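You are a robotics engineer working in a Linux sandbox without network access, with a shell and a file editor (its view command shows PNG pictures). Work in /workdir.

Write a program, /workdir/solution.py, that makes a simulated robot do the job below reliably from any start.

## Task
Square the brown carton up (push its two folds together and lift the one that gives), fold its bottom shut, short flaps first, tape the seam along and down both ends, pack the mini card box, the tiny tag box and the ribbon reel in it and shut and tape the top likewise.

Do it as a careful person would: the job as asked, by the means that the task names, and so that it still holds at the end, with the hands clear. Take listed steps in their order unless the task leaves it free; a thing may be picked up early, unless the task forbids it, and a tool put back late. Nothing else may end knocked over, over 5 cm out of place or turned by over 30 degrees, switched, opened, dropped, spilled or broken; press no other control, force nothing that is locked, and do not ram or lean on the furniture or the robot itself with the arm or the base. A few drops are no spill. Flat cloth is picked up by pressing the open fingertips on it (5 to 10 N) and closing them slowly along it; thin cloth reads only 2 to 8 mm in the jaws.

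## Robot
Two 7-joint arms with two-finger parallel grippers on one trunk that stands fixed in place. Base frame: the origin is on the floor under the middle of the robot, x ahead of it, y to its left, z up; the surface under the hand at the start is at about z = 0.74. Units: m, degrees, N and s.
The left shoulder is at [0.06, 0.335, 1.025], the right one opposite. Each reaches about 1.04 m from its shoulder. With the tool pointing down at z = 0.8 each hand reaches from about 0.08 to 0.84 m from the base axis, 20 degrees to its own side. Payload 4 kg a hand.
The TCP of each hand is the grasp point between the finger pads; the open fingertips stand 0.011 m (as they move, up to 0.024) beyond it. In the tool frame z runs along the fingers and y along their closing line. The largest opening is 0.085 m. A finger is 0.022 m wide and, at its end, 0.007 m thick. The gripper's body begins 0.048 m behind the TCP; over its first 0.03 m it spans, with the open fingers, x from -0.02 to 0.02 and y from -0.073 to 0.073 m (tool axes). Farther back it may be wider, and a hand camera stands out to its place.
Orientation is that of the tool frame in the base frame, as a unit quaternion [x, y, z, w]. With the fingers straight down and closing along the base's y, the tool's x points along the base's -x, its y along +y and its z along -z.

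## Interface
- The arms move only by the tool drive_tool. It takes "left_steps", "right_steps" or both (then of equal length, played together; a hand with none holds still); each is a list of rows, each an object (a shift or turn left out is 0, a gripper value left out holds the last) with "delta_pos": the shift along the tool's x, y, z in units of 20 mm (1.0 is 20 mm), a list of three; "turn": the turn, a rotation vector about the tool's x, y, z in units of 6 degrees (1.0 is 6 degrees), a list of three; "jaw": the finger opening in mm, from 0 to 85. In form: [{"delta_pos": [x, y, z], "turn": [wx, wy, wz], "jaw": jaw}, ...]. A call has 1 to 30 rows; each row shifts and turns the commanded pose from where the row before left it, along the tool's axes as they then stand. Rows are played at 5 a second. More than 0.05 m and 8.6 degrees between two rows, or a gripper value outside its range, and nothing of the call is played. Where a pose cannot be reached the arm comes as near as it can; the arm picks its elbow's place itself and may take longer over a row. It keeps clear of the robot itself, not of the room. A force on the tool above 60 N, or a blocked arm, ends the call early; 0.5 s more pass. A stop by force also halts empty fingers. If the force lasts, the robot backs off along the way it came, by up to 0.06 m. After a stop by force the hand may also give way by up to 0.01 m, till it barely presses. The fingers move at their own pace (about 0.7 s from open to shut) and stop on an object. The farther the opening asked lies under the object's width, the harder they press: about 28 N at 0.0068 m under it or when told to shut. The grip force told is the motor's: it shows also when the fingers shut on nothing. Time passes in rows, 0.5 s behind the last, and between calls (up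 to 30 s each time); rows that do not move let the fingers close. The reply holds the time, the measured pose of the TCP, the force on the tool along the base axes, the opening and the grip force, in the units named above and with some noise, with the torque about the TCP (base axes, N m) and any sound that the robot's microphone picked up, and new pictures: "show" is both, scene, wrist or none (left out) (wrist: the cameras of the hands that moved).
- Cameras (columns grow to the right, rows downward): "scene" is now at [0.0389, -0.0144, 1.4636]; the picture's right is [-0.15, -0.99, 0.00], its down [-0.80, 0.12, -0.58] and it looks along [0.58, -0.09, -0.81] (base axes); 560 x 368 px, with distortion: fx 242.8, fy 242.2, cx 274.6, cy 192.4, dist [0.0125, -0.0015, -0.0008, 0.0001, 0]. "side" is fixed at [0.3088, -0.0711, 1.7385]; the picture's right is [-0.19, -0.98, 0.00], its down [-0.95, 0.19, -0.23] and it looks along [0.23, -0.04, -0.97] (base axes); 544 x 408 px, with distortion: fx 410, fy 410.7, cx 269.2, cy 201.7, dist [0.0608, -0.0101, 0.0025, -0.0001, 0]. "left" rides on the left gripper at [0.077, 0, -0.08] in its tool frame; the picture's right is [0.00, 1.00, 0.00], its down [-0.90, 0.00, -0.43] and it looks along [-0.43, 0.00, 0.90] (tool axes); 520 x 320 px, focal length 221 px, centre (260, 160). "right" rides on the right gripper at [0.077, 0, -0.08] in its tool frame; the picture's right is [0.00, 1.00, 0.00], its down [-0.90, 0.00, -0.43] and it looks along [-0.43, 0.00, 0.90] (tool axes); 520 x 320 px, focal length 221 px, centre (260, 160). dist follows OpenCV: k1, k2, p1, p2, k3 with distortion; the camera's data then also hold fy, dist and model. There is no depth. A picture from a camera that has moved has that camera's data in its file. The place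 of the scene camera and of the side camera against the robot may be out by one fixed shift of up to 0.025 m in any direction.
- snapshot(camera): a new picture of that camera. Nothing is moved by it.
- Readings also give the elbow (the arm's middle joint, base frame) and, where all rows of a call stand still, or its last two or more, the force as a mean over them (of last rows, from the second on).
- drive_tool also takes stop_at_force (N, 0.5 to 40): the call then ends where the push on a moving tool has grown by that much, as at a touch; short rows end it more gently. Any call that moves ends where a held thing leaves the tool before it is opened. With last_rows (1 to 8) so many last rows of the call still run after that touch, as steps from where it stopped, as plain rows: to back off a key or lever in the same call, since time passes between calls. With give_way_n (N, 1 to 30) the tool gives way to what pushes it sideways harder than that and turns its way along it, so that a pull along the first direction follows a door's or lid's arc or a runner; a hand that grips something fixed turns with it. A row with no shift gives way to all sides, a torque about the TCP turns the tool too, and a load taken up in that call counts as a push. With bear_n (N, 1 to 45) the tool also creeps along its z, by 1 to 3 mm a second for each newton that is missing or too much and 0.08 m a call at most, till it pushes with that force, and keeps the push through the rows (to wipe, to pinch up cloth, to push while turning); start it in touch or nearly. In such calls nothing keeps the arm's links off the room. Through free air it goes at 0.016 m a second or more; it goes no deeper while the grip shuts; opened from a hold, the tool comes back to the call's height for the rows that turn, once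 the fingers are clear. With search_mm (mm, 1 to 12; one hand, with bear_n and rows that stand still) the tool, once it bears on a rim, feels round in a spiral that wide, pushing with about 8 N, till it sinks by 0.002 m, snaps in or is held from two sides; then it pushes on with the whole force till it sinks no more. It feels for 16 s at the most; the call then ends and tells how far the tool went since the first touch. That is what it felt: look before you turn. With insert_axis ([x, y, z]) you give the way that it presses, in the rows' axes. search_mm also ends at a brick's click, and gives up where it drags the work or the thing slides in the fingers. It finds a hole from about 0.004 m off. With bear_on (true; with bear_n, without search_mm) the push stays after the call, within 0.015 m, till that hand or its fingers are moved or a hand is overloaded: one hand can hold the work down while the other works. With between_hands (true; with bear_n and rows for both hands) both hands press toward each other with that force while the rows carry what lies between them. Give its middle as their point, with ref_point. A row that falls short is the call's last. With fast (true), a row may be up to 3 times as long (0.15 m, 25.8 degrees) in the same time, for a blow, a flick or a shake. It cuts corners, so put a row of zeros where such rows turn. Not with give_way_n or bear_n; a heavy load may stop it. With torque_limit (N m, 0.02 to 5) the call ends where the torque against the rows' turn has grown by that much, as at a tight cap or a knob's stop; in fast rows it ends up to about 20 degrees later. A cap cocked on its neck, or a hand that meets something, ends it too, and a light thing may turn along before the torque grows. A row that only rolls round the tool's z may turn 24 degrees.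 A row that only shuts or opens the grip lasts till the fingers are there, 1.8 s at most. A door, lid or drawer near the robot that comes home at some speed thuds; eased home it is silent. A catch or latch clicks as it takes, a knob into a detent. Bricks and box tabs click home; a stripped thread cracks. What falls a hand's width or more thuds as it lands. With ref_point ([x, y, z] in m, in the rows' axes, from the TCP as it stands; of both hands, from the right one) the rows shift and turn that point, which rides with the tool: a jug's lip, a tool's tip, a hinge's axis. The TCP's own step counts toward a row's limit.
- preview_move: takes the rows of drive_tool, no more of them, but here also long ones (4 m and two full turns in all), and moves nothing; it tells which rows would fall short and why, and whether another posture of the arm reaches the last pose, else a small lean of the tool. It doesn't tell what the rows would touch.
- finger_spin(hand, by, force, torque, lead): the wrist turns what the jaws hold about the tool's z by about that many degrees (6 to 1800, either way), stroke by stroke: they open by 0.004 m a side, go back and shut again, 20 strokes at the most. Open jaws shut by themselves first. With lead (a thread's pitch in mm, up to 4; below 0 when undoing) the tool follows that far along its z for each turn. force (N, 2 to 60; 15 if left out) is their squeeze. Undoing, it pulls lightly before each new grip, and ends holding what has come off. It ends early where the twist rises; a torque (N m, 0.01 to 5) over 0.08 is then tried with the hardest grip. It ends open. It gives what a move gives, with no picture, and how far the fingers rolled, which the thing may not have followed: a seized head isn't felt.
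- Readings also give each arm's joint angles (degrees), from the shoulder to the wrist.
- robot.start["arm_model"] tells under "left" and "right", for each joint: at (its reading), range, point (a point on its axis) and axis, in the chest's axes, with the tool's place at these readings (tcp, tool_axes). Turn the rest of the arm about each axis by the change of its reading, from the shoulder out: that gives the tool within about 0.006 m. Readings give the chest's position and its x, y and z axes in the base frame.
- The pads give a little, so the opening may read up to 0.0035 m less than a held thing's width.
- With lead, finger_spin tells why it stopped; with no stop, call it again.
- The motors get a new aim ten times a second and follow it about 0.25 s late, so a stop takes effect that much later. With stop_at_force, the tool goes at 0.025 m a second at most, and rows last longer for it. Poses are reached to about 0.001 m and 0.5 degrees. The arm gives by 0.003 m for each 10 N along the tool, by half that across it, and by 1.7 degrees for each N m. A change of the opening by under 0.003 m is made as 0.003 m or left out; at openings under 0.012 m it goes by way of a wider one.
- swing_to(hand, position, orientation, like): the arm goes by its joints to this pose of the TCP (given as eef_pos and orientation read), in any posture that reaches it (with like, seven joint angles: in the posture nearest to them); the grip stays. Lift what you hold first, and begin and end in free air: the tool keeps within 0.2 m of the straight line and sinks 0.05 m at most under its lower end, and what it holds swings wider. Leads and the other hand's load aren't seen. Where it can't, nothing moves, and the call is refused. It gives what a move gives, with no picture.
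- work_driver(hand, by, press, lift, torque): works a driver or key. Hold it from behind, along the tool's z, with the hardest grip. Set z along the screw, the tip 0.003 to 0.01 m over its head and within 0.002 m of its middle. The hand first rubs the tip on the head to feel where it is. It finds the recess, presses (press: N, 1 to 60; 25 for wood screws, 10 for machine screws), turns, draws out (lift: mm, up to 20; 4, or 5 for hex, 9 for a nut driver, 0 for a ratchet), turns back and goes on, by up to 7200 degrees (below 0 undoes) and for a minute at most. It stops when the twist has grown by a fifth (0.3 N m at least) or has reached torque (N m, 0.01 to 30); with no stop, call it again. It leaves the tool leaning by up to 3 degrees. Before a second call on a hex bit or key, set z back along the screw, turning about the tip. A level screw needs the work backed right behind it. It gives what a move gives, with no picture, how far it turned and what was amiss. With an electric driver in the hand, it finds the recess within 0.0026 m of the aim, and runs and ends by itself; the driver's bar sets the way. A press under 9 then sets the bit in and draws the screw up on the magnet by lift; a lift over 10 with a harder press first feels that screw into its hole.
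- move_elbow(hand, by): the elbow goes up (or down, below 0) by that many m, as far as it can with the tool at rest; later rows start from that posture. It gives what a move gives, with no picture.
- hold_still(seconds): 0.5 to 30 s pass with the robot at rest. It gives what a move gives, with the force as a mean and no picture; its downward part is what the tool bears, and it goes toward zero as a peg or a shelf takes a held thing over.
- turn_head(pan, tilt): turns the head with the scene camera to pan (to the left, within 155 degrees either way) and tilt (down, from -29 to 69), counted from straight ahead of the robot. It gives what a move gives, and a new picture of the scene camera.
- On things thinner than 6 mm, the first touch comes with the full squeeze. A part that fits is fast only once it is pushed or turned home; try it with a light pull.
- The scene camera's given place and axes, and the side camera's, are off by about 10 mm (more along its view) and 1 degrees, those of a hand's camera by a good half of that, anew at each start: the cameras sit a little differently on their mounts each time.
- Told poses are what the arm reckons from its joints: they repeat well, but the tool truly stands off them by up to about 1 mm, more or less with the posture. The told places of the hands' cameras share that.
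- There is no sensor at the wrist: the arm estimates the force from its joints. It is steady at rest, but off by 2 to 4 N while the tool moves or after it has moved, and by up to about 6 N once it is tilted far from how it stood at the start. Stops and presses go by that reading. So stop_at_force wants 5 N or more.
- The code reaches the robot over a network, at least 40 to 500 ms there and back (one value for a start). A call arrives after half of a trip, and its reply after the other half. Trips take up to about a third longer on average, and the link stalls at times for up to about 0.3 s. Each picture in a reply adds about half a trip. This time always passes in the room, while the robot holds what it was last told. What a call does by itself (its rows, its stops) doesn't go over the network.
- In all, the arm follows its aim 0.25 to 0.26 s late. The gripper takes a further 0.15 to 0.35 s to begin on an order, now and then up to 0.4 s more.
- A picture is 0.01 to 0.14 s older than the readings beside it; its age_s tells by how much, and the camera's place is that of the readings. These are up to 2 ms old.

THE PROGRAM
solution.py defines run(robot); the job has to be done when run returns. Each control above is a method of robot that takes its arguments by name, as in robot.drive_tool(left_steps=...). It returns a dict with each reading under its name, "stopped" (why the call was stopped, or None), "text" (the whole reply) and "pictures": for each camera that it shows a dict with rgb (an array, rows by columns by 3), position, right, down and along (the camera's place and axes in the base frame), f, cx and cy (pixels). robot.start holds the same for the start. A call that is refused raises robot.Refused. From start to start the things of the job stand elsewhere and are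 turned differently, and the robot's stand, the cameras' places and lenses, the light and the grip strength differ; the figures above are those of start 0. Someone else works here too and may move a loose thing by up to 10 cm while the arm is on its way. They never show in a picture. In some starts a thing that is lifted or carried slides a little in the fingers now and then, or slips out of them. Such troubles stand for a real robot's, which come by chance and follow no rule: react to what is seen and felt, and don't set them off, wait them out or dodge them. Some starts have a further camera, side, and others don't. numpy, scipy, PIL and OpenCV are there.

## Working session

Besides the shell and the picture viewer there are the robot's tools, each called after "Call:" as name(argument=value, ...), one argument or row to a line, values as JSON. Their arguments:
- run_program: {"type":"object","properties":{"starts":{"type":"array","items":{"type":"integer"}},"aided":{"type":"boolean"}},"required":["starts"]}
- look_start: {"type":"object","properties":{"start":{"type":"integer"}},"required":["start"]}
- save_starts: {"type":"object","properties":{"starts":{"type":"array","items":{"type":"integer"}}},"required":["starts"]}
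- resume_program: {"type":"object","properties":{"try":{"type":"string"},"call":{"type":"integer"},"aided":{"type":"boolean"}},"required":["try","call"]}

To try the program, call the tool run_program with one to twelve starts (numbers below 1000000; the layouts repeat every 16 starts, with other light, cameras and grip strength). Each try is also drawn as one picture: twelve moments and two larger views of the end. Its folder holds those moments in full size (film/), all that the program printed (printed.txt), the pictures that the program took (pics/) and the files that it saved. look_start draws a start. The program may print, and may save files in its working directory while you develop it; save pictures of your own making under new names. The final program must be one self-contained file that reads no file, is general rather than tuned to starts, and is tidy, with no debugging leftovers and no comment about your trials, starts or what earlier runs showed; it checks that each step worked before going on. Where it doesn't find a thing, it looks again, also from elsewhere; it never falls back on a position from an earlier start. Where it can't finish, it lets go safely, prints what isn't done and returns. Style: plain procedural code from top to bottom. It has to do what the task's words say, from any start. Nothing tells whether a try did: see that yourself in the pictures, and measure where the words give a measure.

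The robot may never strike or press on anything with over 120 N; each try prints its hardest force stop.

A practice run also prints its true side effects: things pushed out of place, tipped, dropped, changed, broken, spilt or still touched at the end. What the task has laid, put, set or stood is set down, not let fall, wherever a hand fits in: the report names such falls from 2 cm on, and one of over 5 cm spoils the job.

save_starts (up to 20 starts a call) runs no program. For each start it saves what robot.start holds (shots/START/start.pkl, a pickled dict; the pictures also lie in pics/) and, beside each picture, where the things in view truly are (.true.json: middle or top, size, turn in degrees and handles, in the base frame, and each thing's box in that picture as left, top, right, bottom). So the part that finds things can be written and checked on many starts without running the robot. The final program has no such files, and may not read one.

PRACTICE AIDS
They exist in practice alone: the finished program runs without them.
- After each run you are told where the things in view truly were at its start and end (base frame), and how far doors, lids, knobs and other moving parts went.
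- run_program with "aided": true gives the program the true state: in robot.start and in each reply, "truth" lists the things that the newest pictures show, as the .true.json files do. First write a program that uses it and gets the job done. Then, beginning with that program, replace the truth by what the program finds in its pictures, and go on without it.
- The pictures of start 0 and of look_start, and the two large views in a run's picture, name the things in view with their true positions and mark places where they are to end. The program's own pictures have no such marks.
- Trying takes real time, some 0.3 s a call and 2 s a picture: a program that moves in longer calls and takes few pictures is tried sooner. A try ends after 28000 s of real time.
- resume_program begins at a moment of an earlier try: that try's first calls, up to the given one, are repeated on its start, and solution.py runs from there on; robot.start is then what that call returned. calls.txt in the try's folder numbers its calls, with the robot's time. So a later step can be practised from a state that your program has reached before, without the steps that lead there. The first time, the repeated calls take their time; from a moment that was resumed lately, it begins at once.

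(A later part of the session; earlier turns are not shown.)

```bash
cd /workdir && cat p3_job.py
```

```text
# ---------------------------------------------------------------- choosing room on the table

def clearance(centre, yaw, half_length, half_width, discs):
    """The gap between a rectangle and the nearest of the discs (x, y, radius)."""
    local = np.abs((discs[:, :2] - centre[:2]) @ yawed(yaw)[:2, :2]) - (half_length, half_width)
    return (np.linalg.norm(np.maximum(local, 0), axis=1) + np.minimum(local.max(axis=1), 0) - discs[:, 2]).min()


def lack(room, wanted):
    return max(0.0, wanted - room)


def discs_on(thing, spots):
    return [(*(thing["centre"] + yawed(thing["yaw"]) @ vec(x, y, 0))[:2], radius) for x, y, radius in spots]


def footprint(thing):
    if thing["name"] == GUN:
        position, axes = thing_pose(thing)
        return [(*(position + axes @ (x, y, 0))[:2], radius) for x, y, radius in GUN_DISCS]
    length, width, _ = ITEMS[thing["name"]]
    return discs_on(thing, [(side * (length - width) / 2, 0, width * (0.6 if length > width else 0.5)) for side in (-1, 1)])


def off_carton(box, discs):
    return clearance(box["centre"], box["yaw"], LENGTH / 2 + CARD, WIDTH / 2 + CARD, np.array(discs))


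def loose_things(but=None):
    return np.array([disc for name, thing in state["things"].items() if name != but for disc in footprint(thing)])


def squaring_place(flat):
    """The middle and yaw at which the flat carton is best squared: where it lies, if there is room."""
    discs, middle, yaw = loose_things(), flat["centre"], wrapped(flat["yaw"] + 90) - 90

    def cost(shift, new_yaw):
        centre, along, across = middle + shift, heading(new_yaw), heading(new_yaw + 90)
        crowding = sum(lack(clearance(middle + shift * share, yaw + (new_yaw - yaw) * share ** 2,
                                      0.165, 0.114, discs), 0.002) for share in np.linspace(0.125, 1, 8)) / 4
        crowding += lack(clearance(centre - 0.182 * along, new_yaw, 0.018, 0.033, discs), 0.003)
        crowding += lack(clearance(centre + 0.19 * along, new_yaw, 0.025, 0.07, discs), 0.005)
        crowding += sum(lack(table_room(centre + x * along + y * across), room)
                        for x, y, room in ((-0.17, 0, 0.02), (0, -0.08, 0), (-0.16, 0.114, 0), (0.16, 0.114, 0.01)))
        for hand, x in (("left", -0.17), ("right", 0.16)):
            span = np.linalg.norm((centre + x * along - shoulder(hand))[:2])
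            crowding += lack(span, 0.30) + lack(0.60, span)
        effort = np.linalg.norm(shift) + 0.001 * abs(new_yaw - yaw)
        best_yaw = -93 + 70 * ((centre + WIDTH / 2 * along)[1] + 0.22)
        return crowding + 0.002 * lack(13, abs(new_yaw - best_yaw)) + 0.03 * effort + 0.002 * (effort > 0)

    options = itertools.product([vec(x, y, 0) for x in np.arange(-5, 6) * 0.02 for y in np.arange(-8, 6) * 0.015],
                                (yaw, -82, -92, -102))
    shift, new_yaw = min(options, key=lambda option: cost(*option))
    return middle + shift, new_yaw


def working_place():
    """Where the carton stands for the rest of the job, and the yaw of its seam.

    The right arm can draw the gun over it only along a line that passes just outside its shoulder.
    """
    discs, places = loose_things(), []
    for span, bearing, skew in itertools.product(np.arange(0.42, 0.485, 0.01), range(8, 34, 2), (4, 6, 8, 10, 12)):
        centre, yaw = at_height(shoulder("right"), 0) + span * heading(bearing), 180 + bearing + skew
        roll, wrist = centre - 0.18 * heading(yaw), centre - 0.15 * heading(yaw) + 0.26 * heading(yaw + 90)
        cost = lack(clearance(centre, 0, 0, 0, discs), 0.125) + lack(table_room(centre), 0.13)
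        cost += lack(table_room(roll), -0.005) + lack(table_room(wrist), -0.08)
        cost += 0.1 * abs(span - 0.45) + 0.0001 * abs(bearing - 16) + 0.001 * abs(skew - 8 + 150 * (span - 0.45))
        places.append((cost, centre, yaw))
    return min(places, key=lambda place: place[0])[1:]


# ---------------------------------------------------------------- squaring the carton

def approach(box, ways):
    """Brings the hands over their work, and makes sure that the carton still stands as it did."""
    for hand, way in ways.items():
        reach(hand, way)
    glance(box, *ways)


def slide_flat(flat, middle, yaw):
    """Slides the flat carton over the table under the fingertips of both hands."""
    start, start_yaw = flat["centre"], wrapped(flat["yaw"] + 90) - 90

    def pose(hand, share, lift):
        along = heading(start_yaw + (yaw - start_yaw) * share ** 2)
        outward, top = (along, 0.0117) if hand == "right" else (-along, 0.0085)
        point = at_height(start + (middle - start) * share + 0.115 * outward, TABLE + top + lift)
        ahead = at_height(point - shoulder(hand), 0)
        return touching(point, UP, hand_axes(-along, unit(ahead), np.clip(130 * (0.40 - np.linalg.norm(ahead)), 0, 18)))

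    approach(flat, {hand: [pose(hand, 0, 0.06), pose(hand, 0, 0), pose(hand, 1, 0)] for hand in HANDS})
    move_both(pose, [(0, 0.01)], step=0.02)
    move_both(pose, [(0, -0.005)], step=0.004)
    move_both(pose, [(share, -0.005) for share in np.linspace(0.1, 1, 10)], step=0.008, turn=4)
    move_both(pose, [(1, 0.05)], step=0.02)
    return {**flat, "centre": middle, "yaw": yaw}


def square_up(flat):
    """Pushes the two folds together, lifts the right one and bends the walls past square, so that they stay."""
    along, across, opened = heading(flat["yaw"]), heading(flat["yaw"] + 90), flat["angle"]
    left_fold = at_height(flat["centre"], TABLE) - along * (LENGTH + WIDTH * cos(opened)) / 2

    def fingers(hand, x, z, lean):
        outward = 1 if hand == "right" else -1
        axes = about(across, outward * lean) @ yawed(flat["yaw"]) @ DOWN
        edge = left_fold + x * along + z * UP
        return edge - axes[:, 2] * tip_length(50) - outward * 0.011 * axes[:, 0], axes, 50

    def slide(angle):
        return WIDTH * max(0, cos(opened) - cos(min(angle, 90))) if angle > 16 else 0

    def stop(angle, lean, back=0.0, lift=0.0):
        x = 0.0015 + slide(angle) - 0.003 * sin(angle) * (angle > 16) * (1 if angle < 60 else 0.7)
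        return fingers("left", x - back, 0.0012 + 0.022 * sin(lean) + lift, lean)

    def arc(angle, press, lift=0.0):
        radius = WIDTH - press
        return fingers("right", slide(angle) + LENGTH + radius * cos(angle), CARD + radius * sin(angle) + lift, 8)

    first = max(opened, 2)
    approach(flat, {"left": [stop(0, 6, 0.011, 0.06), stop(0, 6), stop(90, 22)],
                    "right": [arc(first, -0.015, 0.06), arc(first, 0), arc(90, 0), arc(137, 0)]})
    if go({"left": [stop(0, 6, 0.011, 0.01)], "right": [arc(first, -0.015, 0.01)]}, step=0.008, feel=10):
        raise Trouble("something lies beside a fold")
    go({"left": [stop(0, 6, 0.007), stop(0, 6)], "right": [arc(first, -0.010), arc(first, 0.004)]}, step=0.004)
    for angle, press in ((4, 0.008), (8, 0.012), (12, 0.015), (16, 0.015)):
        if angle > opened:
            move("right", arc(angle, press), step=0.005)
    for angle, lean, press in ((22, 6, 0.011), (30, 6, 0.010), (45, 6, 0.008), (60, 10, 0.007), (70, 16, 0.006),
                               (80, 20, 0.006), (90, 22, 0.006)):
        if angle > opened:
            go({"left": [stop(angle, lean)], "right": [arc(angle, press)]}, step=0.008, turn=5)
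    move("left", stop(90, 22, 0.03), stop(90, 20, 0.06, 0.1), stop(90, 20, 0.18, 0.22))
    for angle, press in ((100, 0.004), (110, 0.002), (120, -0.001), (130, -0.002), (137, -0.002)):
        move("right", arc(angle, press), step=0.008)
    wait(100)
    move("right", arc(120, -0.001), arc(110, 0.002), arc(100, 0.003), arc(88, 0.002), step=0.008)
    move("right", arc(88, -0.02), step=0.004)
    move("right", arc(88, -0.02, 0.08))
    return {"stand": "lying", "centre": at_height(left_fold + along * (slide(90) + LENGTH / 2), 0),
            "yaw": flat["yaw"], "angle": 87}


def square(flat):
    """Squares the flat carton up, where there is room for that."""
    middle, yaw = squaring_place(flat)
    goal = {"centre": middle, "yaw": yaw}
    if flat["angle"] < 10 and not same_place(flat, goal, 0.005, 3):
        flat = find_box(slide_flat(flat, middle, yaw))
        if not same_place(flat, goal, 0.025, 8):
            raise Trouble("the flat carton didn't slide along")
    return square_up(flat)


# ---------------------------------------------------------------- moving the squared carton

def carry(box, start, end, half, rolls, tilts):
    """Squeezes the carton between the shut fingertips of both hands, rolls it about that line and sets it down.

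    start and end are the point midway between the fingertips and the yaw of the line from left to right.
    Of the rolls, and of the tilts by which the fingers point down, those that suit the arms are taken.
    """
    def tip(hand, first, tilt, roll, point, yaw, rolled, tilted, out):
        inward, angle = heading(yaw) * (1 if hand == "left" else -1), first + rolled * roll
        level = about(heading(yaw), angle) @ np.column_stack([UP, np.cross(inward, UP), inward])
        edge = (0.011 * abs(cos(angle)) + 0.007 * abs(sin(angle))) * UP
        tilting = about(np.cross(UP, inward), tilted * tilt)
        return point - inward * (half + out) + edge - tilting @ (edge + 0.024 * inward), tilting @ level, 0

    def plan(hand, roll):
        return max((best_posture(hand, [tip(hand, *hold, roll, *station) for station in whole])[0], hold)
                   for hold in itertools.product((90, -90), tilts))

    def pose(hand, *station):
        return tip(hand, *plans[roll][hand][1], roll, *station)

    (source, yaw), (target, new_yaw), squeeze = start, end, -0.005
    if rolls == (0,):
        aloft = [(source + 0.02 * UP, yaw, 0, 1), (target + 0.02 * UP, new_yaw, 1, 1)]
    else:
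        free, free_yaw = vec(0.47, -0.16, TABLE + 0.19), new_yaw + wrapped(-88 - new_yaw) / 2
        aloft = [(at_height(source, free[2]), yaw, 0, 1), (free, free_yaw, 0, 1), (free, free_yaw, 0, 0),
                 (free, free_yaw, 0.5, 0), (free, free_yaw, 1, 0), (free, free_yaw, 1, 1),
                 (at_height(target, free[2]), new_yaw, 1, 1)]
    aloft = [(*station, squeeze) for station in aloft]
    down, away = (target - 0.002 * UP, new_yaw, 1, 1), (target + 0.15 * UP, new_yaw, 1, 1, 0.04)
    whole = [(source + 0.13 * UP, yaw, 0, 1, 0.04), (source, yaw, 0, 1, 0.025), (source, yaw, 0, 1, squeeze), *aloft,
             (*down, squeeze), (*down, 0.03), away]
    plans = {roll: {hand: plan(hand, roll) for hand in HANDS} for roll in rolls}
    roll = max(rolls, key=lambda roll: min(plans[roll].values()))
    approach(box, {hand: [pose(hand, *station) for station in whole] for hand in HANDS})
    move_both(pose, whole[1:2], step=0.025)
    move_both(pose, whole[2:3], step=0.004)
    try:
        move_both(pose, aloft + [(target + 0.008 * UP, new_yaw, 1, 1, squeeze)], step=0.012, turn=5.5)
    except Trouble:
        go({hand: [(at_height(aimed(hand)[0], TABLE + 0.08), aimed(hand)[1])] for hand in HANDS}, step=0.008, feel=8, loosely=True)
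        raise
    move_both(pose, [(*down, squeeze), (*down, 0.012)], step=0.003)
    move_both(pose, whole[-2:])


def stand_up(box):
    """Stands the lying tube on its top flaps, where it has room to be turned."""
    place, _ = state["place"] = working_place()
    carry(box, (at_height(box["centre"], TABLE + 0.071), box["yaw"]), (at_height(place, TABLE + FLAP + HEIGHT / 2), -85),
          LENGTH / 2 + CARD, (-90,), (40,))
    return {"stand": "inverted", "centre": place, "yaw": 275, "angle": box["angle"], "flaps": (0, 0, 0, 0)}


def turn_lengthwise(box):
    """Turns the standing tube by a long flap till its seam runs toward the robot."""
    place, travel = state["place"]
    centre, yaw = box["centre"], travel + wrapped(box["yaw"] - travel - 30, 180) + 30

    def pose(middle, now, z, opening):
        flap = middle + (WIDTH + CARD) / 2 * heading(now + 90)
        return at_height(flap, rim_height(box) + FLAP + z), yawed(now) @ DOWN, opening

    way = [pose(centre, now, -0.004, 0) for now in np.linspace(yaw, travel, 6)] + [pose(place, travel, -0.004, 0)]
    approach(box, {"right": [pose(centre, yaw, 0.05, 44), *way]})
    move("right", pose(centre, yaw, -0.005, 44), step=0.015)
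    try:
        set_jaws("right", 0)
        move("right", *way[1:], step=0.01, turn=5)
    finally:
        set_jaws("right", 44)
    move("right", pose(place, travel, 0.06, 44))
    return {**box, "centre": place, "yaw": travel}


def turn_over(box):
    """Turns the carton onto its taped bottom."""
    place, travel = state["place"]
    carry(box, (at_height(box["centre"], TABLE + 0.084), box["yaw"] + 90), (at_height(place, TABLE + 0.079), travel + 90),
          WIDTH / 2 + CARD, (180, -180), (40, 52))
    return {"stand": "upright", "centre": place, "yaw": travel, "angle": 180 - box["angle"], "flaps": (0, 0, 0, 0)}


def in_place(box):
    place, travel = state["place"]
    return same_place(box, {"centre": place, "yaw": travel}, 0.02, 6)


def put_in_place(box):
    place, travel = state["place"]
    if abs(wrapped(box["yaw"] - travel)) > 25 and max(np.abs(box["flaps"])) < 12:
        return turn_lengthwise(box)
    grip = rim_height(box) - 0.025
    carry(box, (at_height(box["centre"], grip), box["yaw"] + 90), (at_height(place, grip), travel + 90),
          WIDTH / 2 + CARD, (0,), (40, 52))
    return {**box, "centre": place, "yaw": travel}


# ---------------------------------------------------------------- folding the flaps

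def on_flap(hinge, outward, angle, distance, axes, off=0.0):
    """The shut fingertips on the outer face of a flap that is folded in by an angle."""
    normal = outward * cos(angle) + UP * sin(angle)
    point = hinge + distance * (UP * cos(angle) - outward * sin(angle))
    return touching(point + normal * (CARD + off), normal, axes)


def fold_short_flaps(box):
    """Bends both short flaps past flat and holds them there till they keep the fold.

    Over the packed things they go down till they touch them.
    """
    rim, along, _ = box_frame(box)

    def pose(hand, angle, off=0.0, lift=0.0):
        outward, axes = -along, hand_axes(-along, -along, np.interp(angle, (35, 80), (0, 14)))
        if hand == "left":
            outward, axes = along, about(along, np.interp(angle, (50, 130, 150), (28, 9, 4))) @ hand_axes(along, along, 12)
        return on_flap(rim + outward * LENGTH / 2 + (lift - 0.0045) * UP, outward, angle, 0.05, axes, off)

    first = min(box["flaps"][:2])
    deepest = 152 if box["stand"] == "inverted" else 146
    approach(box, {hand: [pose(hand, first, 0.02, 0.06), pose(hand, first), pose(hand, deepest)] for hand in HANDS[::-1]})
    move_both(pose, [(first, 0.02)], step=0.02)
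    move_both(pose, [(angle,) for angle in np.linspace(first, deepest, 11)], step=0.008)
    wait(20)
    move_both(pose, [(angle,) for angle in np.linspace(deepest, 80, 5)] + [(60, 0, 0.07)], step=0.012)
    return {**box, "flaps": (88, 88, *box["flaps"][2:])}


def fold_long_flap(box, hand):
< truncated lines 294-513 >
...ping(way, box) + 0.0001 * abs(lean), way) for lean, way in ways])
    if not best:
        raise Trouble("the tape gun lies out of reach")
    above, start, end = best[1]
    reach("right", best[1])
    move("right", shifted(start, -0.015 * UP), step=0.006, feel=7)
    pressed = aimed("right")[0] - start[0] - 0.004 * UP
    move("right", shifted(start, pressed), shifted(end, pressed), step=0.008)
    move("right", shifted(end, 0.07 * UP), step=0.015)
    state["things"][GUN] = goal


def handy_gun(box):
    """Finds the gun, and sets it right where it can't be taken as it lies."""
    for _ in range(6):
        gun = find_thing(GUN)
        if handy(gun, box):
            return gun
        if not turn_gun(gun, box):
            drag_gun(gun, box)
    raise Trouble("the tape gun doesn't come to lie as it should")


def take_gun(gun):
    """Takes the gun by its handle and lets it sink to a slant in the fingers, where they hold it best against twist."""
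    way = gun_way(gun)
    reach("right", way)
    look_again(gun, "right")
    grip("right", GUN, way[1], 1000 * HANDLE_WIDTH, 3)
    state.setdefault("gun home", gun)
    move("right", *gun_rising(gun), step=0.008)
    set_jaws("right", 0)
    wait(0.5)
    move("right", *gun_leaving(gun), step=0.03, turn=6)


def put_gun_back():
    """Lays the gun down where it was taken from; the place is kept in mind till the gun is seen to lie there."""
    home = state["gun home"]
    rising, grasp = gun_rising(home), gun_grasp(home)
    move("right", *gun_leaving(home)[::-1], shifted(rising[-1], 0.04 * UP), step=0.03, turn=6)
    move("right", *rising[::-1], shifted(grasp, 0.002 * UP), step=0.008)
    let_go("right", 50)
    move("right", shifted(grasp, 0.12 * UP))
    state["things"][GUN] = home
    check_home(find_thing(GUN))


def check_home(gun):
    if lies_flat(gun) and same_place(gun, state["gun home"], 0.03, 15):
        del state["gun home"]


def return_gun(box):
    gun = handy_gun(box)
    check_home(gun)
    if "gun home" in state:
        take_gun(gun)
        put_gun_back()
    return box


def lay_tape(box, held):
    """Rolls the tape up the far end, along the seam and down the near end, and cuts it there.

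    x runs along the seam from its middle toward the robot, z up from the rim; both tell the roller's axle.
    """
    def gun_pose(x, z, tilt):
        rim, along, _ = box_frame(box)
        axes = gun_axes(box["yaw"], tilt)
        return rim + x * along + (z + 0.0025) * UP + axes @ (held["grip"] - GUN_ROLLER), axes @ held["tool"]

    def press(end, z, tilt, depth, force, stiffness):
        """Presses the roller from free air on the near (1) or far (-1) end, and returns the x that gives the force."""
        rim, along, _ = box_frame(box)
        settle("right")
        unloaded = wrench("right")
        for attempt in range(3):
            move("right", gun_pose(end * (off_wall - depth), z, tilt), step=0.004)
            felt = push_at("right", rim + end * off_wall * along + z * UP, end * along, unloaded)
            if abs(felt - force) < 0.15 * force or attempt == 2:
                return end * (off_wall - depth)
            depth += np.clip(0.7 * (force - felt) / stiffness, -0.003, 0.004)

    def hold(z):
        rim, along, _ = box_frame(box)
        back = heading(box["yaw"] - 35)
        return touching(rim + 0.07 * along + (CARD + z) * UP, UP, hand_axes(-back, back, 24), 56)

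    def pin(z, aside):
        rim, along, across = box_frame(box)
        return touching(rim - 0.062 * along - aside * across + (CARD + z) * UP, UP, hand_axes(-along, -across, 45))

    wall = LENGTH / 2 + CARD
    off_wall, top = wall + ROLLER_RADIUS, ROLLER_RADIUS - 0.005
    across, rest = box_frame(box)[2], gun_rest(state["gun home"])
    beside = shifted(hold(0.06), -0.15 * across)
    approach(box, {"left": [hold(0.09), hold(0), beside, pin(0.05, 0.1), pin(0, 0)]})
    move("left", hold(0.05), hold(-0.011), step=0.008)
    box = glance({**box, "flaps": (90, 90, 90, 90)}, "left")

    above = vec(0.43, -0.44, rim_height(box) + 0.225), rest[1]
    move("right", above, gun_pose(-0.11, 0.06, -18), gun_pose(-0.124, 0.03, -12), step=0.025)
    for force in (5.8, 6.8, 7.8):
        held = gun_in_hand() or held
        move("right", gun_pose(-0.122, -0.058, 2), step=0.025)
        far = press(-1, -0.058, 2, 0.003 * force + 0.0006, force, 300)
        move("right", gun_pose(far, -0.012, -5), step=0.004, turn=3)
        if heard("rip"):
            break
        move("right", gun_pose(-0.124, -0.012, -5), gun_pose(-0.124, 0.03, -12), step=0.012)
    else:
        raise Trouble("the tape doesn't stick on the far end")
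    move("right", gun_pose(far, -0.005, -6), gun_pose(far, 0.015, -9), gun_pose(0.008 - wall, top, -10), step=0.004, turn=3)
    move("right", gun_pose(0, top, 0), step=0.008)

    move("left", hold(0.03), beside, pin(0.05, 0.1), pin(0.015, 0.053), step=0.03, turn=6)
    move("left", pin(-0.012, 0.053), step=0.006)
    move("right", gun_pose(0, top, 0), gun_pose(wall - 0.002, top, 0), step=0.008)
    move("left", pin(0.01, 0.053), pin(0.01, 0), pin(-0.014, 0), step=0.008)

    move("right", gun_pose(wall + 0.004, 0.012, 0), gun_pose(wall + 0.012, 0.014, -20), gun_pose(wall + 0.016, 0.012, -57),
         step=0.008, turn=5)
    held = gun_in_hand() or held
    move("right", gun_pose(off_wall + 0.007, -0.004, -57), step=0.006)
    near = press(1, -0.004, -57, 0.011, 6.5, 580)
    move("right", gun_pose(near, -0.06, -57), step=0.004)
    for tilt in (-48, -40, -33):
        blade = gun_axes(box["yaw"], tilt) @ (GUN_ROLLER - GUN_BLADE) @ heading(box["yaw"])
        move("right", gun_pose(near + 0.002 + max(0, blade - ROLLER_RADIUS), -0.06, tilt), step=0.006, turn=3)
        if heard("snap"):
            break
    move("right", gun_pose(0.145, -0.06, max(tilt, -40)), step=0.006)
    move("right", shifted(gun_pose(0.145, -0.04, -33), 0.12 * across), rest, step=0.025, turn=6)
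    move("left", pin(0.03, 0), pin(0.10, 0.10))
    return box


def tape_seam(box):
    gun = handy_gun(box)
    if not in_place(box):
        box = find_box(put_in_place(box))
    take_gun(gun)
    held = gun_in_hand()
    if not held or abs(held["slant"] - GUN_SLANT) > 14 or abs(held["grip"][0] - GUN_GRIP[0] + 0.007) > 0.018:
        raise Trouble("the gun has shifted in the fingers")
    box = state["box"] = lay_tape(box, held)
    put_gun_back()
    return box


# ---------------------------------------------------------------- packing

def grasp_height(name):
    return max(ITEMS[name][2] - 0.002, 0.027)


def flared(box):
    """Discs that cover the open carton and its long flaps."""
    return np.array(discs_on(box, itertools.product((-0.07, 0, 0.07), (-0.07, 0.07), (0.03,))))


def grasp_for(item, box):
    """The best grasp of a thing across its width, or None where the arm can't take it as it lies."""
    name = item["name"]

    def grasp(azimuth):
        axes = hand_axes(heading(azimuth), -heading(azimuth), GRASP_LEAN)
        return at_height(item["centre"], TABLE + grasp_height(name)) - 0.004 * heading(azimuth), axes, 1000 * ITEMS[name][1] + 24

    def worth(azimuth):
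        pose = grasp(azimuth)
        for_fingers = clearance(pose[0], azimuth, 0.012, pose[2] / 2000 + 0.008, loose_things(but=name))
        for_hand = clearance(pose[0], azimuth, 0.08, 0.065, flared(box))
        comfort = best_posture("left", [shifted(pose, 0.06 * UP), pose])[0]
        return min(comfort, 24) - 100 * (comfort < 2) - 2000 * (lack(for_fingers, 0.005) + lack(for_hand, 0.005))

    turns = range(0, 360, 45) if name == REEL else (0, 180)
    best, azimuth = max((worth(item["yaw"] + turn), item["yaw"] + turn) for turn in turns)
    return grasp(azimuth) if best > -50 else None


def shove(item, box):
    """With the sides of the fingertips, tips a thing that stands on edge over, or slides it to where it can be taken."""
    centre, size, axes = item["centre"], vec(*ITEMS[item["name"]]), thing_pose(item)[1]
    outward = at_height(centre - shoulder("left"), 0)
    if lies_flat(item):
        directions, height, distance = [heading(angle) for angle in range(0, 360, 20)], 0.008, 0.09
    else:
        directions, height, distance = [unit(at_height(axes[:, 2], 0)) * sign for sign in (1, -1)], abs(axes[2]) @ size - 0.014, 0.035

    def pose(direction, moved, lift):
        behind = abs(direction @ axes) @ size / 2 + 0.011
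        tip = at_height(centre, TABLE + height + lift) + (moved - behind) * direction
        return touching(tip, UP, hand_axes(direction * np.sign(direction @ outward), -unit(outward), 28), 22)

    def cost(direction):
        start, end = pose(direction, -0.012, 0)[0], centre + (distance + 0.01) * direction
        span = np.linalg.norm((end - shoulder("left"))[:2])
        return (3 * lack(clearance(start, 0, 0, 0, flared(box)), 0.03) + lack(clearance(end, 0, 0, 0, flared(box)), 0.1)
                + 3 * lack(table_room(end), 0.05) + lack(span, 0.42) + lack(0.6, span)
                + lack(clearance(start, 0, 0, 0, loose_things(but=item["name"])), 0.03))

    direction = min(directions, key=cost)
    reach("left", [pose(direction, -0.012, 0.06), pose(direction, -0.012, 0), pose(direction, distance, 0)])
    move("left", pose(direction, -0.012, 0), step=0.008, feel=10)
    move("left", pose(direction, distance, 0), pose(direction, distance - 0.01, 0.01), pose(direction, distance - 0.02, 0.07),
         step=0.008)
    item["centre"] = centre + distance * direction


def pick_up(name, box):
    for _ in range(4):
        item = find_thing(name)
        grasp = state["taken"] = lies_flat(item) and grasp_for(item, box)
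        if grasp:
            break
        shove(item, box)
    else:
        raise Trouble(f"the {name} can't be taken where it lies")
    reach("left", [shifted(grasp, 0.05 * UP), grasp])
    look_again(item, "left")
    grip("left", name, grasp, 1000 * ITEMS[name][1], 5)
    move("left", shifted(grasp[:2], 0.05 * UP), step=0.015)


def set_back():
    """Sets the thing in the left hand down where it was taken from."""
    grasp = state["taken"]
    reach("left", [shifted(grasp[:2], 0.06 * UP), grasp[:2]])
    move("left", grasp[:2], step=0.008, feel=8)
    let_go("left", grasp[2])
    move("left", shifted(grasp, 0.06 * UP))


def make_room(box):
    """Opens the fingers between the two boxes, which slides them to the ends of the carton."""
    rim, _, across = box_frame(box)

    def pose(z, opening):
        return at_height(rim + 0.005 * across, TABLE + 0.046 + z), hand_axes(across, -across, GRASP_LEAN), opening

    approach(box, {"left": [pose(0.19, 15), pose(0, 15)]})
    move("left", pose(0.05, 15), step=0.02)
    if not move("left", pose(0, 15), step=0.008, feel=8):
        move("left", *[pose(0, opening) for opening in (30, 45, 55, 63)])
        set_jaws("left", 40)
    move("left", pose(0.19, 40), step=0.025)


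def pack(box, name, end):
    """Picks a thing up and sets it down in the carton: at its near end (1), its far end (-1) or the middle (0)."""
    width = ITEMS[name][1]

    def inside(z, x=1.0):
        rim, along, across = box_frame(box)
        tilt = 25 * abs(end)
        axes = about(across, -end * 25) @ hand_axes(across, -across, GRASP_LEAN)
        floor = TABLE + 2 * CARD + grasp_height(name) * cos(tilt) + width / 2 * sin(tilt)
        return at_height(rim + end * x * (0.0705 - width / 2) * along + 0.005 * across, floor + z), axes

    if end == 0:
        make_room(box)
    pick_up(name, box)
    reach("left", [inside(0.185, 0.7), inside(0)], height=inside(0.185)[0][2])
    box = glance(box, "left")
    move("left", inside(0.14, 0.7))
    move("left", inside(0.06, 0.7), inside(0.03), inside(0.002), step=0.008, feel=8)
    low = aimed("left")
    if low[0][2] > inside(0.036)[0][2]:
        move("left", inside(0.2, 0.7), step=0.02)
        raise Trouble(f"the {name} met something on its way into the carton")
    let_go("left", 1000 * width + (14 if end else 8))
    move("left", shifted(low, -0.035 * low[1][:, 2]), step=0.008)
    move("left", inside(0.08, 0.6), inside(0.2, 0.6), step=0.02)
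    return box


# ---------------------------------------------------------------- the job

def withdraw():
    """Takes both hands up and off the work, and puts back what they hold."""
    for hand in ("right", "left"):
        position, axes = state["aim"][hand] = measured(hand)
        back = position - 0.03 * axes[:, 2] * (hand not in state["loads"])
        if position[2] < SWING_HEIGHT - 0.05:
            move(hand, (back, axes), (at_height(back, min(back[2] + 0.2, SWING_HEIGHT)), axes), step=0.015, loosely=True)
    if "right" in state["loads"]:
        put_gun_back()
    if "left" in state["loads"]:
        set_back()


def persist(step, done, *details):
    """Does a step till a look at the carton shows that it is done; after any trouble the hands first withdraw."""
    troubled = False
    for _ in range(ATTEMPTS):
        try:
            if troubled:
                withdraw()
                find_box(state["box"])
                troubled = False
            if done(state["box"]) or done(find_box(step(state["box"], *details))):
                return
            raise Trouble("the look after it shows it undone")
        except Trouble as trouble:
            print(f"{step.__name__}: {trouble}")
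            troubled = True
    raise Trouble(f"{step.__name__} failed {ATTEMPTS} times")


def square_carton():
    survey()
    persist(square, lambda box: box["angle"] > 80)
    persist(stand_up, lambda box: box["stand"] == "inverted")


def shut_and_tape():
    persist(put_in_place, in_place)
    persist(fold_flaps, lambda box: min(box["flaps"][2:]) >= 45)
    persist(tape_seam, lambda box: box["taped"])
    persist(return_gun, lambda box: "gun home" not in state)


def pack_things():
    persist(turn_over, lambda box: box["stand"] == "upright")
    persist(spread_long_flaps, lambda box: max(box["flaps"][2:]) < -12)
    for name, end in zip(ITEMS, (-1, 1, 0)):
        persist(pack, lambda box: name in state["lifted"] and name in box["contents"], name, end)
        del state["things"][name]


def run(robot):
    state.clear()
    state.update(robot=robot, readings=dict(robot.start), sounds="", loads={}, things={}, lifted=set())
    load_arms(robot.start)
    state["aim"] = {hand: measured(hand) for hand in HANDS}
    to_do = {"square the carton up": square_carton, "shut and tape its bottom": shut_and_tape,
             "pack the three things": pack_things, "shut and tape its top": shut_and_tape}
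    try:
        for name, job in list(to_do.items()):
            job()
            del to_do[name]
    except Trouble as trouble:
        print(f"Given up: {trouble}. Not done: {', '.join(to_do)}.")
    for _ in range(ATTEMPTS):
        try:
            withdraw()
            for hand in HANDS:
                park(hand)
            return
        except Trouble as trouble:
            print(f"Clearing the hands: {trouble}")
```

```bash
cd /workdir && sed -n 292,516p p3_job.py
```

```text
def fold_long_flap(box, hand):
    """Folds the long flap on a hand's side flat and holds it, so that it springs back only part of the way.

    The other hand backs the carton meanwhile: two flaps folded at once would wedge the short ones between them.
    """
    rim, along, across = box_frame(box)
    axes = {"left": hand_axes(-along, -across, 40), "right": hand_axes(across, across, 30)}
    side = HANDS.index(hand)
    other, first, outward = HANDS[1 - side], box["flaps"][2 + side], across * (2 * side - 1)

    def pose(angle, off=0.0, lift=0.0):
        return on_flap(rim + outward * WIDTH / 2 + lift * UP, outward, angle, 0.045, axes[hand], off)

    def backing(off, lift=0.0):
        return touching(rim - (WIDTH / 2 + CARD + off) * outward + (lift - 0.008) * UP, -outward, axes[other])

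    arc, outside = [pose(angle) for angle in np.linspace(first, 88, 8)], pose(min(first, 0), 0.025, 0.06)
    ways = {hand: [outside, *arc], other: [backing(0.04, 0.1), backing(0.04), backing(0)]}
    approach(box, {either: ways[either] for either in HANDS})
    go({hand: [pose(first, 0.02)], other: [backing(0.04)]}, step=0.02)
    move(other, backing(0), step=0.008)
    jammed = move(hand, *arc, step=0.007, feel=30)
    if not jammed:
        move(hand, pose(90, -0.005), step=0.004)
        wait(20)
        move(hand, pose(75), pose(60), pose(45), step=0.015)
    go({hand: [pose(min(first, 30), 0.02, 0.02), outside], other: [backing(0.04), backing(0.04, 0.1)]}, step=0.02)
    if jammed:
        raise Trouble("a long flap jams on the short ones")
    return {**box, "flaps": np.where(np.arange(4) == 2 + side, 52, box["flaps"])}


def fold_flaps(box):
    """Folds the short flaps till they lie flat enough, then the long ones over them."""
    if not in_place(box):
        box = find_box(put_in_place(box))
    for attempt in range(3):
        if max(box["flaps"][2:]) < 25 and (attempt == 0 or min(box["flaps"][:2]) < 80):
            box = find_box(fold_short_flaps(box))
    if max(box["flaps"][2:]) < 25 and min(box["flaps"][:2]) < 70:
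        raise Trouble("a short flap doesn't stay folded")
    if box["flaps"][2] < 45:
        box = find_box(fold_long_flap(box, "left"))
    return fold_long_flap(box, "right") if box["flaps"][3] < 45 else box


def spread_long_flaps(box):
    """Bends both long flaps outward, to make room for the hand."""
    rim, along, across = box_frame(box)

    def pose(hand, angle, inside=0.0, lift=0.0):
        outward = across if hand == "right" else -across
        normal = outward * cos(angle) + UP * sin(angle)
        point = rim + outward * WIDTH / 2 + 0.05 * (UP * cos(angle) - outward * sin(angle)) + lift * UP
        return touching(point - normal * inside, -normal, hand_axes(across if hand == "right" else -along, outward, 15))

    approach(box, {hand: [pose(hand, 0, -0.02, 0.08), pose(hand, 0, 0.02), pose(hand, -50)] for hand in HANDS})
    move_both(pose, [(0, 0.022, 0.04), (0, 0.022)], step=0.02)
    move_both(pose, [(0,), (-17,), (-34,), (-50,)], step=0.008)
    wait(2)
    move_both(pose, [(-20,), (0, 0.005, 0.01), (0, 0, 0.07), (0, -0.10, 0.12)], step=0.015)
    return {**box, "flaps": (0, 0, -25, -25)}


# ---------------------------------------------------------------- holding things

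def grip(hand, name, grasp, width, squeeze):
    """Lowers the open fingers round a thing and closes them to so much under its width (both in mm)."""
    if move(hand, grasp, step=0.008, feel=10):
        raise Trouble(f"the fingers met something over the {name}")
    set_jaws(hand, width - squeeze)
    wait(0.5)
    if abs(gap(hand) - width + 0.5) > 2.2:
        set_jaws(hand, grasp[2])
        raise Trouble(f"the fingers didn't close on the {name}")
    state["loads"][hand] = name, gap(hand)
    state["lifted"].add(name)


def let_go(hand, opening):
    state["loads"].pop(hand, None)
    set_jaws(hand, opening)
    wait(0.5)


# ---------------------------------------------------------------- taping

def gun_axes(travel, tilt):
    """The gun upright on the line of travel: nose down at tilt 0, and ahead of the handle above 0."""
    along = heading(travel)
    nose, roll_side = along * sin(tilt) - UP * cos(tilt), -along * cos(tilt) - UP * sin(tilt)
    return np.column_stack([nose, roll_side, np.cross(nose, roll_side)])


def gun_grasp(gun):
    position, axes = thing_pose(gun)
    return position + axes @ GUN_GRIP, axes @ yawed(180) @ DOWN


def gun_rest(gun, slant=33):
    """Where the gun hangs between table and carton, low over its own place, with the fingers slanting down to it."""
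    place = np.clip(gun["centre"][:2], (0.42, -0.48), (0.51, -0.44))
    return at_height(place, TABLE + 0.32 - 0.0009 * slant), gun_axes(185, 0) @ pitched(-slant) @ yawed(180) @ DOWN


def gun_rising(gun):
    """The way along which the gun turns in the fingers, by its weight, while its nose stays on the table."""
    grasp = gun_grasp(gun)
    return [shifted(grasp, 0.203 * (sin(slant) * UP + (1 - cos(slant)) * grasp[1][:, 0])) for slant in (11, 22, GUN_SLANT)]


def gun_leaving(gun):
    """The way on from there to the rest."""
    return [shifted(gun_rising(gun)[-1], 0.085 * UP), gun_rest(gun, 80), gun_rest(gun)]


def gun_way(gun):
    grasp = (*gun_grasp(gun), 50)
    return [shifted(grasp, 0.07 * UP), grasp, *gun_rising(gun), *gun_leaving(gun)]


def cramping(way, box):
    """How deep the hand would at most reach into the carton, or into the leaflet that stands behind the work."""
    balls = np.vstack([hand_balls(*pose) for pose in way])
    size = LENGTH / 2 + CARD, WIDTH / 2 + CARD, rim_height(box) + FLAP * cos(min(box["flaps"][2:])) - TABLE
    outside = np.abs((balls[:, :3] - at_height(box["centre"], TABLE)) @ yawed(box["yaw"])) - size
    behind = [table_room(ball[:3]) - ball[3] for ball in balls if ball[0] > 0.72 and ball[1] > -0.5 and ball[2] < TABLE + 0.2]
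    return lack(min([(np.linalg.norm(outside.clip(0), axis=1) - balls[:, 3]).min(), *behind]), 0)


def handy(gun, box):
    """Whether the gun lies so that it can be taken for taping."""
    way = gun_way(gun)
    return (lies_flat(gun) and abs(wrapped(gun["yaw"])) < 50 and cramping(way[:5], box) == 0
            and off_carton(box, footprint(gun)) > 0.01 and best_posture("right", way)[0] > 2)


def slid(gun, goal, share):
    """The gun on its way over the table to a goal; at first it hardly turns."""
    return {**gun, "centre": goal["centre"] + (gun["centre"] - goal["centre"]) * (1 - share) ** 2,
            "yaw": gun["yaw"] + (goal["yaw"] - gun["yaw"]) * share ** 2}


def sliding_goal(gun, box, turn):
    """The best place near its own to which the gun can be slid while it turns by an angle: its cost, and the gun there."""
    home = state.get("gun home", gun)

    def cost(goal):
        total = 0.15 * np.linalg.norm(goal["centre"] - home["centre"]) + lack(goal["centre"][0], 0.48) / 3
        for share in np.linspace(0.125, 1, 8):
            discs = footprint(slid(gun, goal, share))
            total += lack(off_carton(box, discs), 0.08 if share == 1 else 0.015)
            total += sum(lack(table_room(vec(x, y, 0)), radius - 0.03) for x, y, radius in discs) / 3
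        return total + 0.0006 * lack(0, abs(wrapped(goal["yaw"] - np.clip(wrapped(home["yaw"]), -25, 25)))) + 0.0001 * abs(turn)

    places = [home["centre"]] + [vec(x, y, 0) for x in np.arange(0.44, 0.65, 0.05) for y in np.arange(-0.56, -0.35, 0.05)]
    return min(((cost(goal), goal) for goal in ({**gun, "centre": place, "yaw": gun["yaw"] + turn} for place in places)),
               key=lambda option: option[0])


def first_in_reach(options):
    """Of some options (cost, way, ...), the cheapest whose way the right arm can follow, or None."""
    return next((option for option in sorted(options, key=lambda option: option[0]) if best_posture("right", option[1])[0] > 4), None)


def turn_gun(gun, box):
    """Slides a fallen gun by its handle to a roomy place; tells whether there was room and reach for that.

    If it is on edge, it is then tipped so that it comes to lie hub up; if it lies hub down, it is stood on edge.
    """
    (position, axes), roll = thing_pose(gun), gun["rest"][0]
    on_edge = abs(sin(roll)) > 0.7
    last_rest = vec(45 * np.sign(sin(roll)), gun["rest"][1] / 2) if on_edge else vec(0, 0) if cos(roll) > 0 else vec(-90, 48.5)
    tipping, width = wrapped(last_rest - gun["rest"]), 1000 * (HANDLE_THICKNESS if on_edge else HANDLE_WIDTH)

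    def off_table(point, tool, *opening):
        return at_height(point, max(point[2], TABLE + 0.031 + 0.03 * abs(tool[2, 1]))), tool, *opening

    def grasp(x, sign, lean):
        line = sign * axes[:, 2 if on_edge else 1]
        side = unit(np.cross(UP, line))
        fingers = np.cross(side, line) * cos(lean) + side * np.sign(side @ axes[:, 0]) * sin(lean)
        return off_table(position + axes @ (x, GUN_GRIP[1], 0), np.column_stack([np.cross(line, fingers), line, fingers]), width + 20)

    def way(goal, start):
        stations = [thing_pose(slid(gun, goal, share)) for share in np.linspace(0, 1, 13)]
        stations += [thing_pose({**goal, "rest": gun["rest"] + tipping * share}) for share in np.linspace(0.2, 1, 5)]
        carried = [off_table(there + turned @ axes.T @ (start[0] - position) + 0.003 * UP, turned @ axes.T @ start[1])
                   for there, turned in stations]
        return [shifted(start, -0.07 * start[1][:, 2]), start, *carried, shifted(carried[-1], -0.08 * carried[-1][1][:, 2])]

    places = (-0.11,) if on_edge and gun["rest"][1] > 35 else (-0.075, -0.11, -0.13)
    grasps = [grasp(*hold) for hold in itertools.product(places, (1, -1), (5, 28))]
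    grasps = [start for start in grasps if cramping([start, shifted(start, -0.07 * start[1][:, 2])], box) < 0.003]
    straight = wrapped(np.clip(wrapped(state.get("gun home", gun)["yaw"]), -25, 25) - gun["yaw"])
    goals = [sliding_goal(gun, box, turn) for turn in straight + np.arange(-360, 361, 30) if abs(turn) < 230 and grasps]
    ways = [(cost, way(goal, start), goal) for cost, goal in goals for start in grasps]
    best = first_in_reach([(cost + 3 * cramping(way, box), way, goal) for cost, way, goal in ways])
    if best:
        _, (above, start, *carried, away), state["things"][GUN] = best
        reach("right", best[1])
        grip("right", GUN, start, width, width)
        try:
            move("right", *carried, step=0.012, turn=5)
        finally:
            let_go("right", start[2])
        move("right", away, step=0.01)
    return bool(best)


def drag_gun(gun, box):
    """Draws the gun out of a corner, under the fingertips pressed on top of its roll."""
    roll, goal = corners_of(thing_shape(gun)[:1]), sliding_goal(gun, box, 0)[1]
    top = at_height(roll.mean(axis=0), roll[:, 2].max())

    def way(azimuth, lean):
        start = touching(top, UP, hand_axes(heading(azimuth), heading(azimuth), lean), 30)
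        return [shifted(start, 0.07 * UP), start, shifted(start, goal["centre"] - gun["centre"])]

    ways = [(lean, way(azimuth, lean)) for azimuth in range(0, 360, 30) for lean in (-25, 0, 25)]
    best = first_in_reach([(cramping(way, box) + 0.0001 * abs(lean), way) for lean, way in ways])
    if not best:
        raise Trouble("the tape gun lies out of reach")
    above, start, end = best[1]
```

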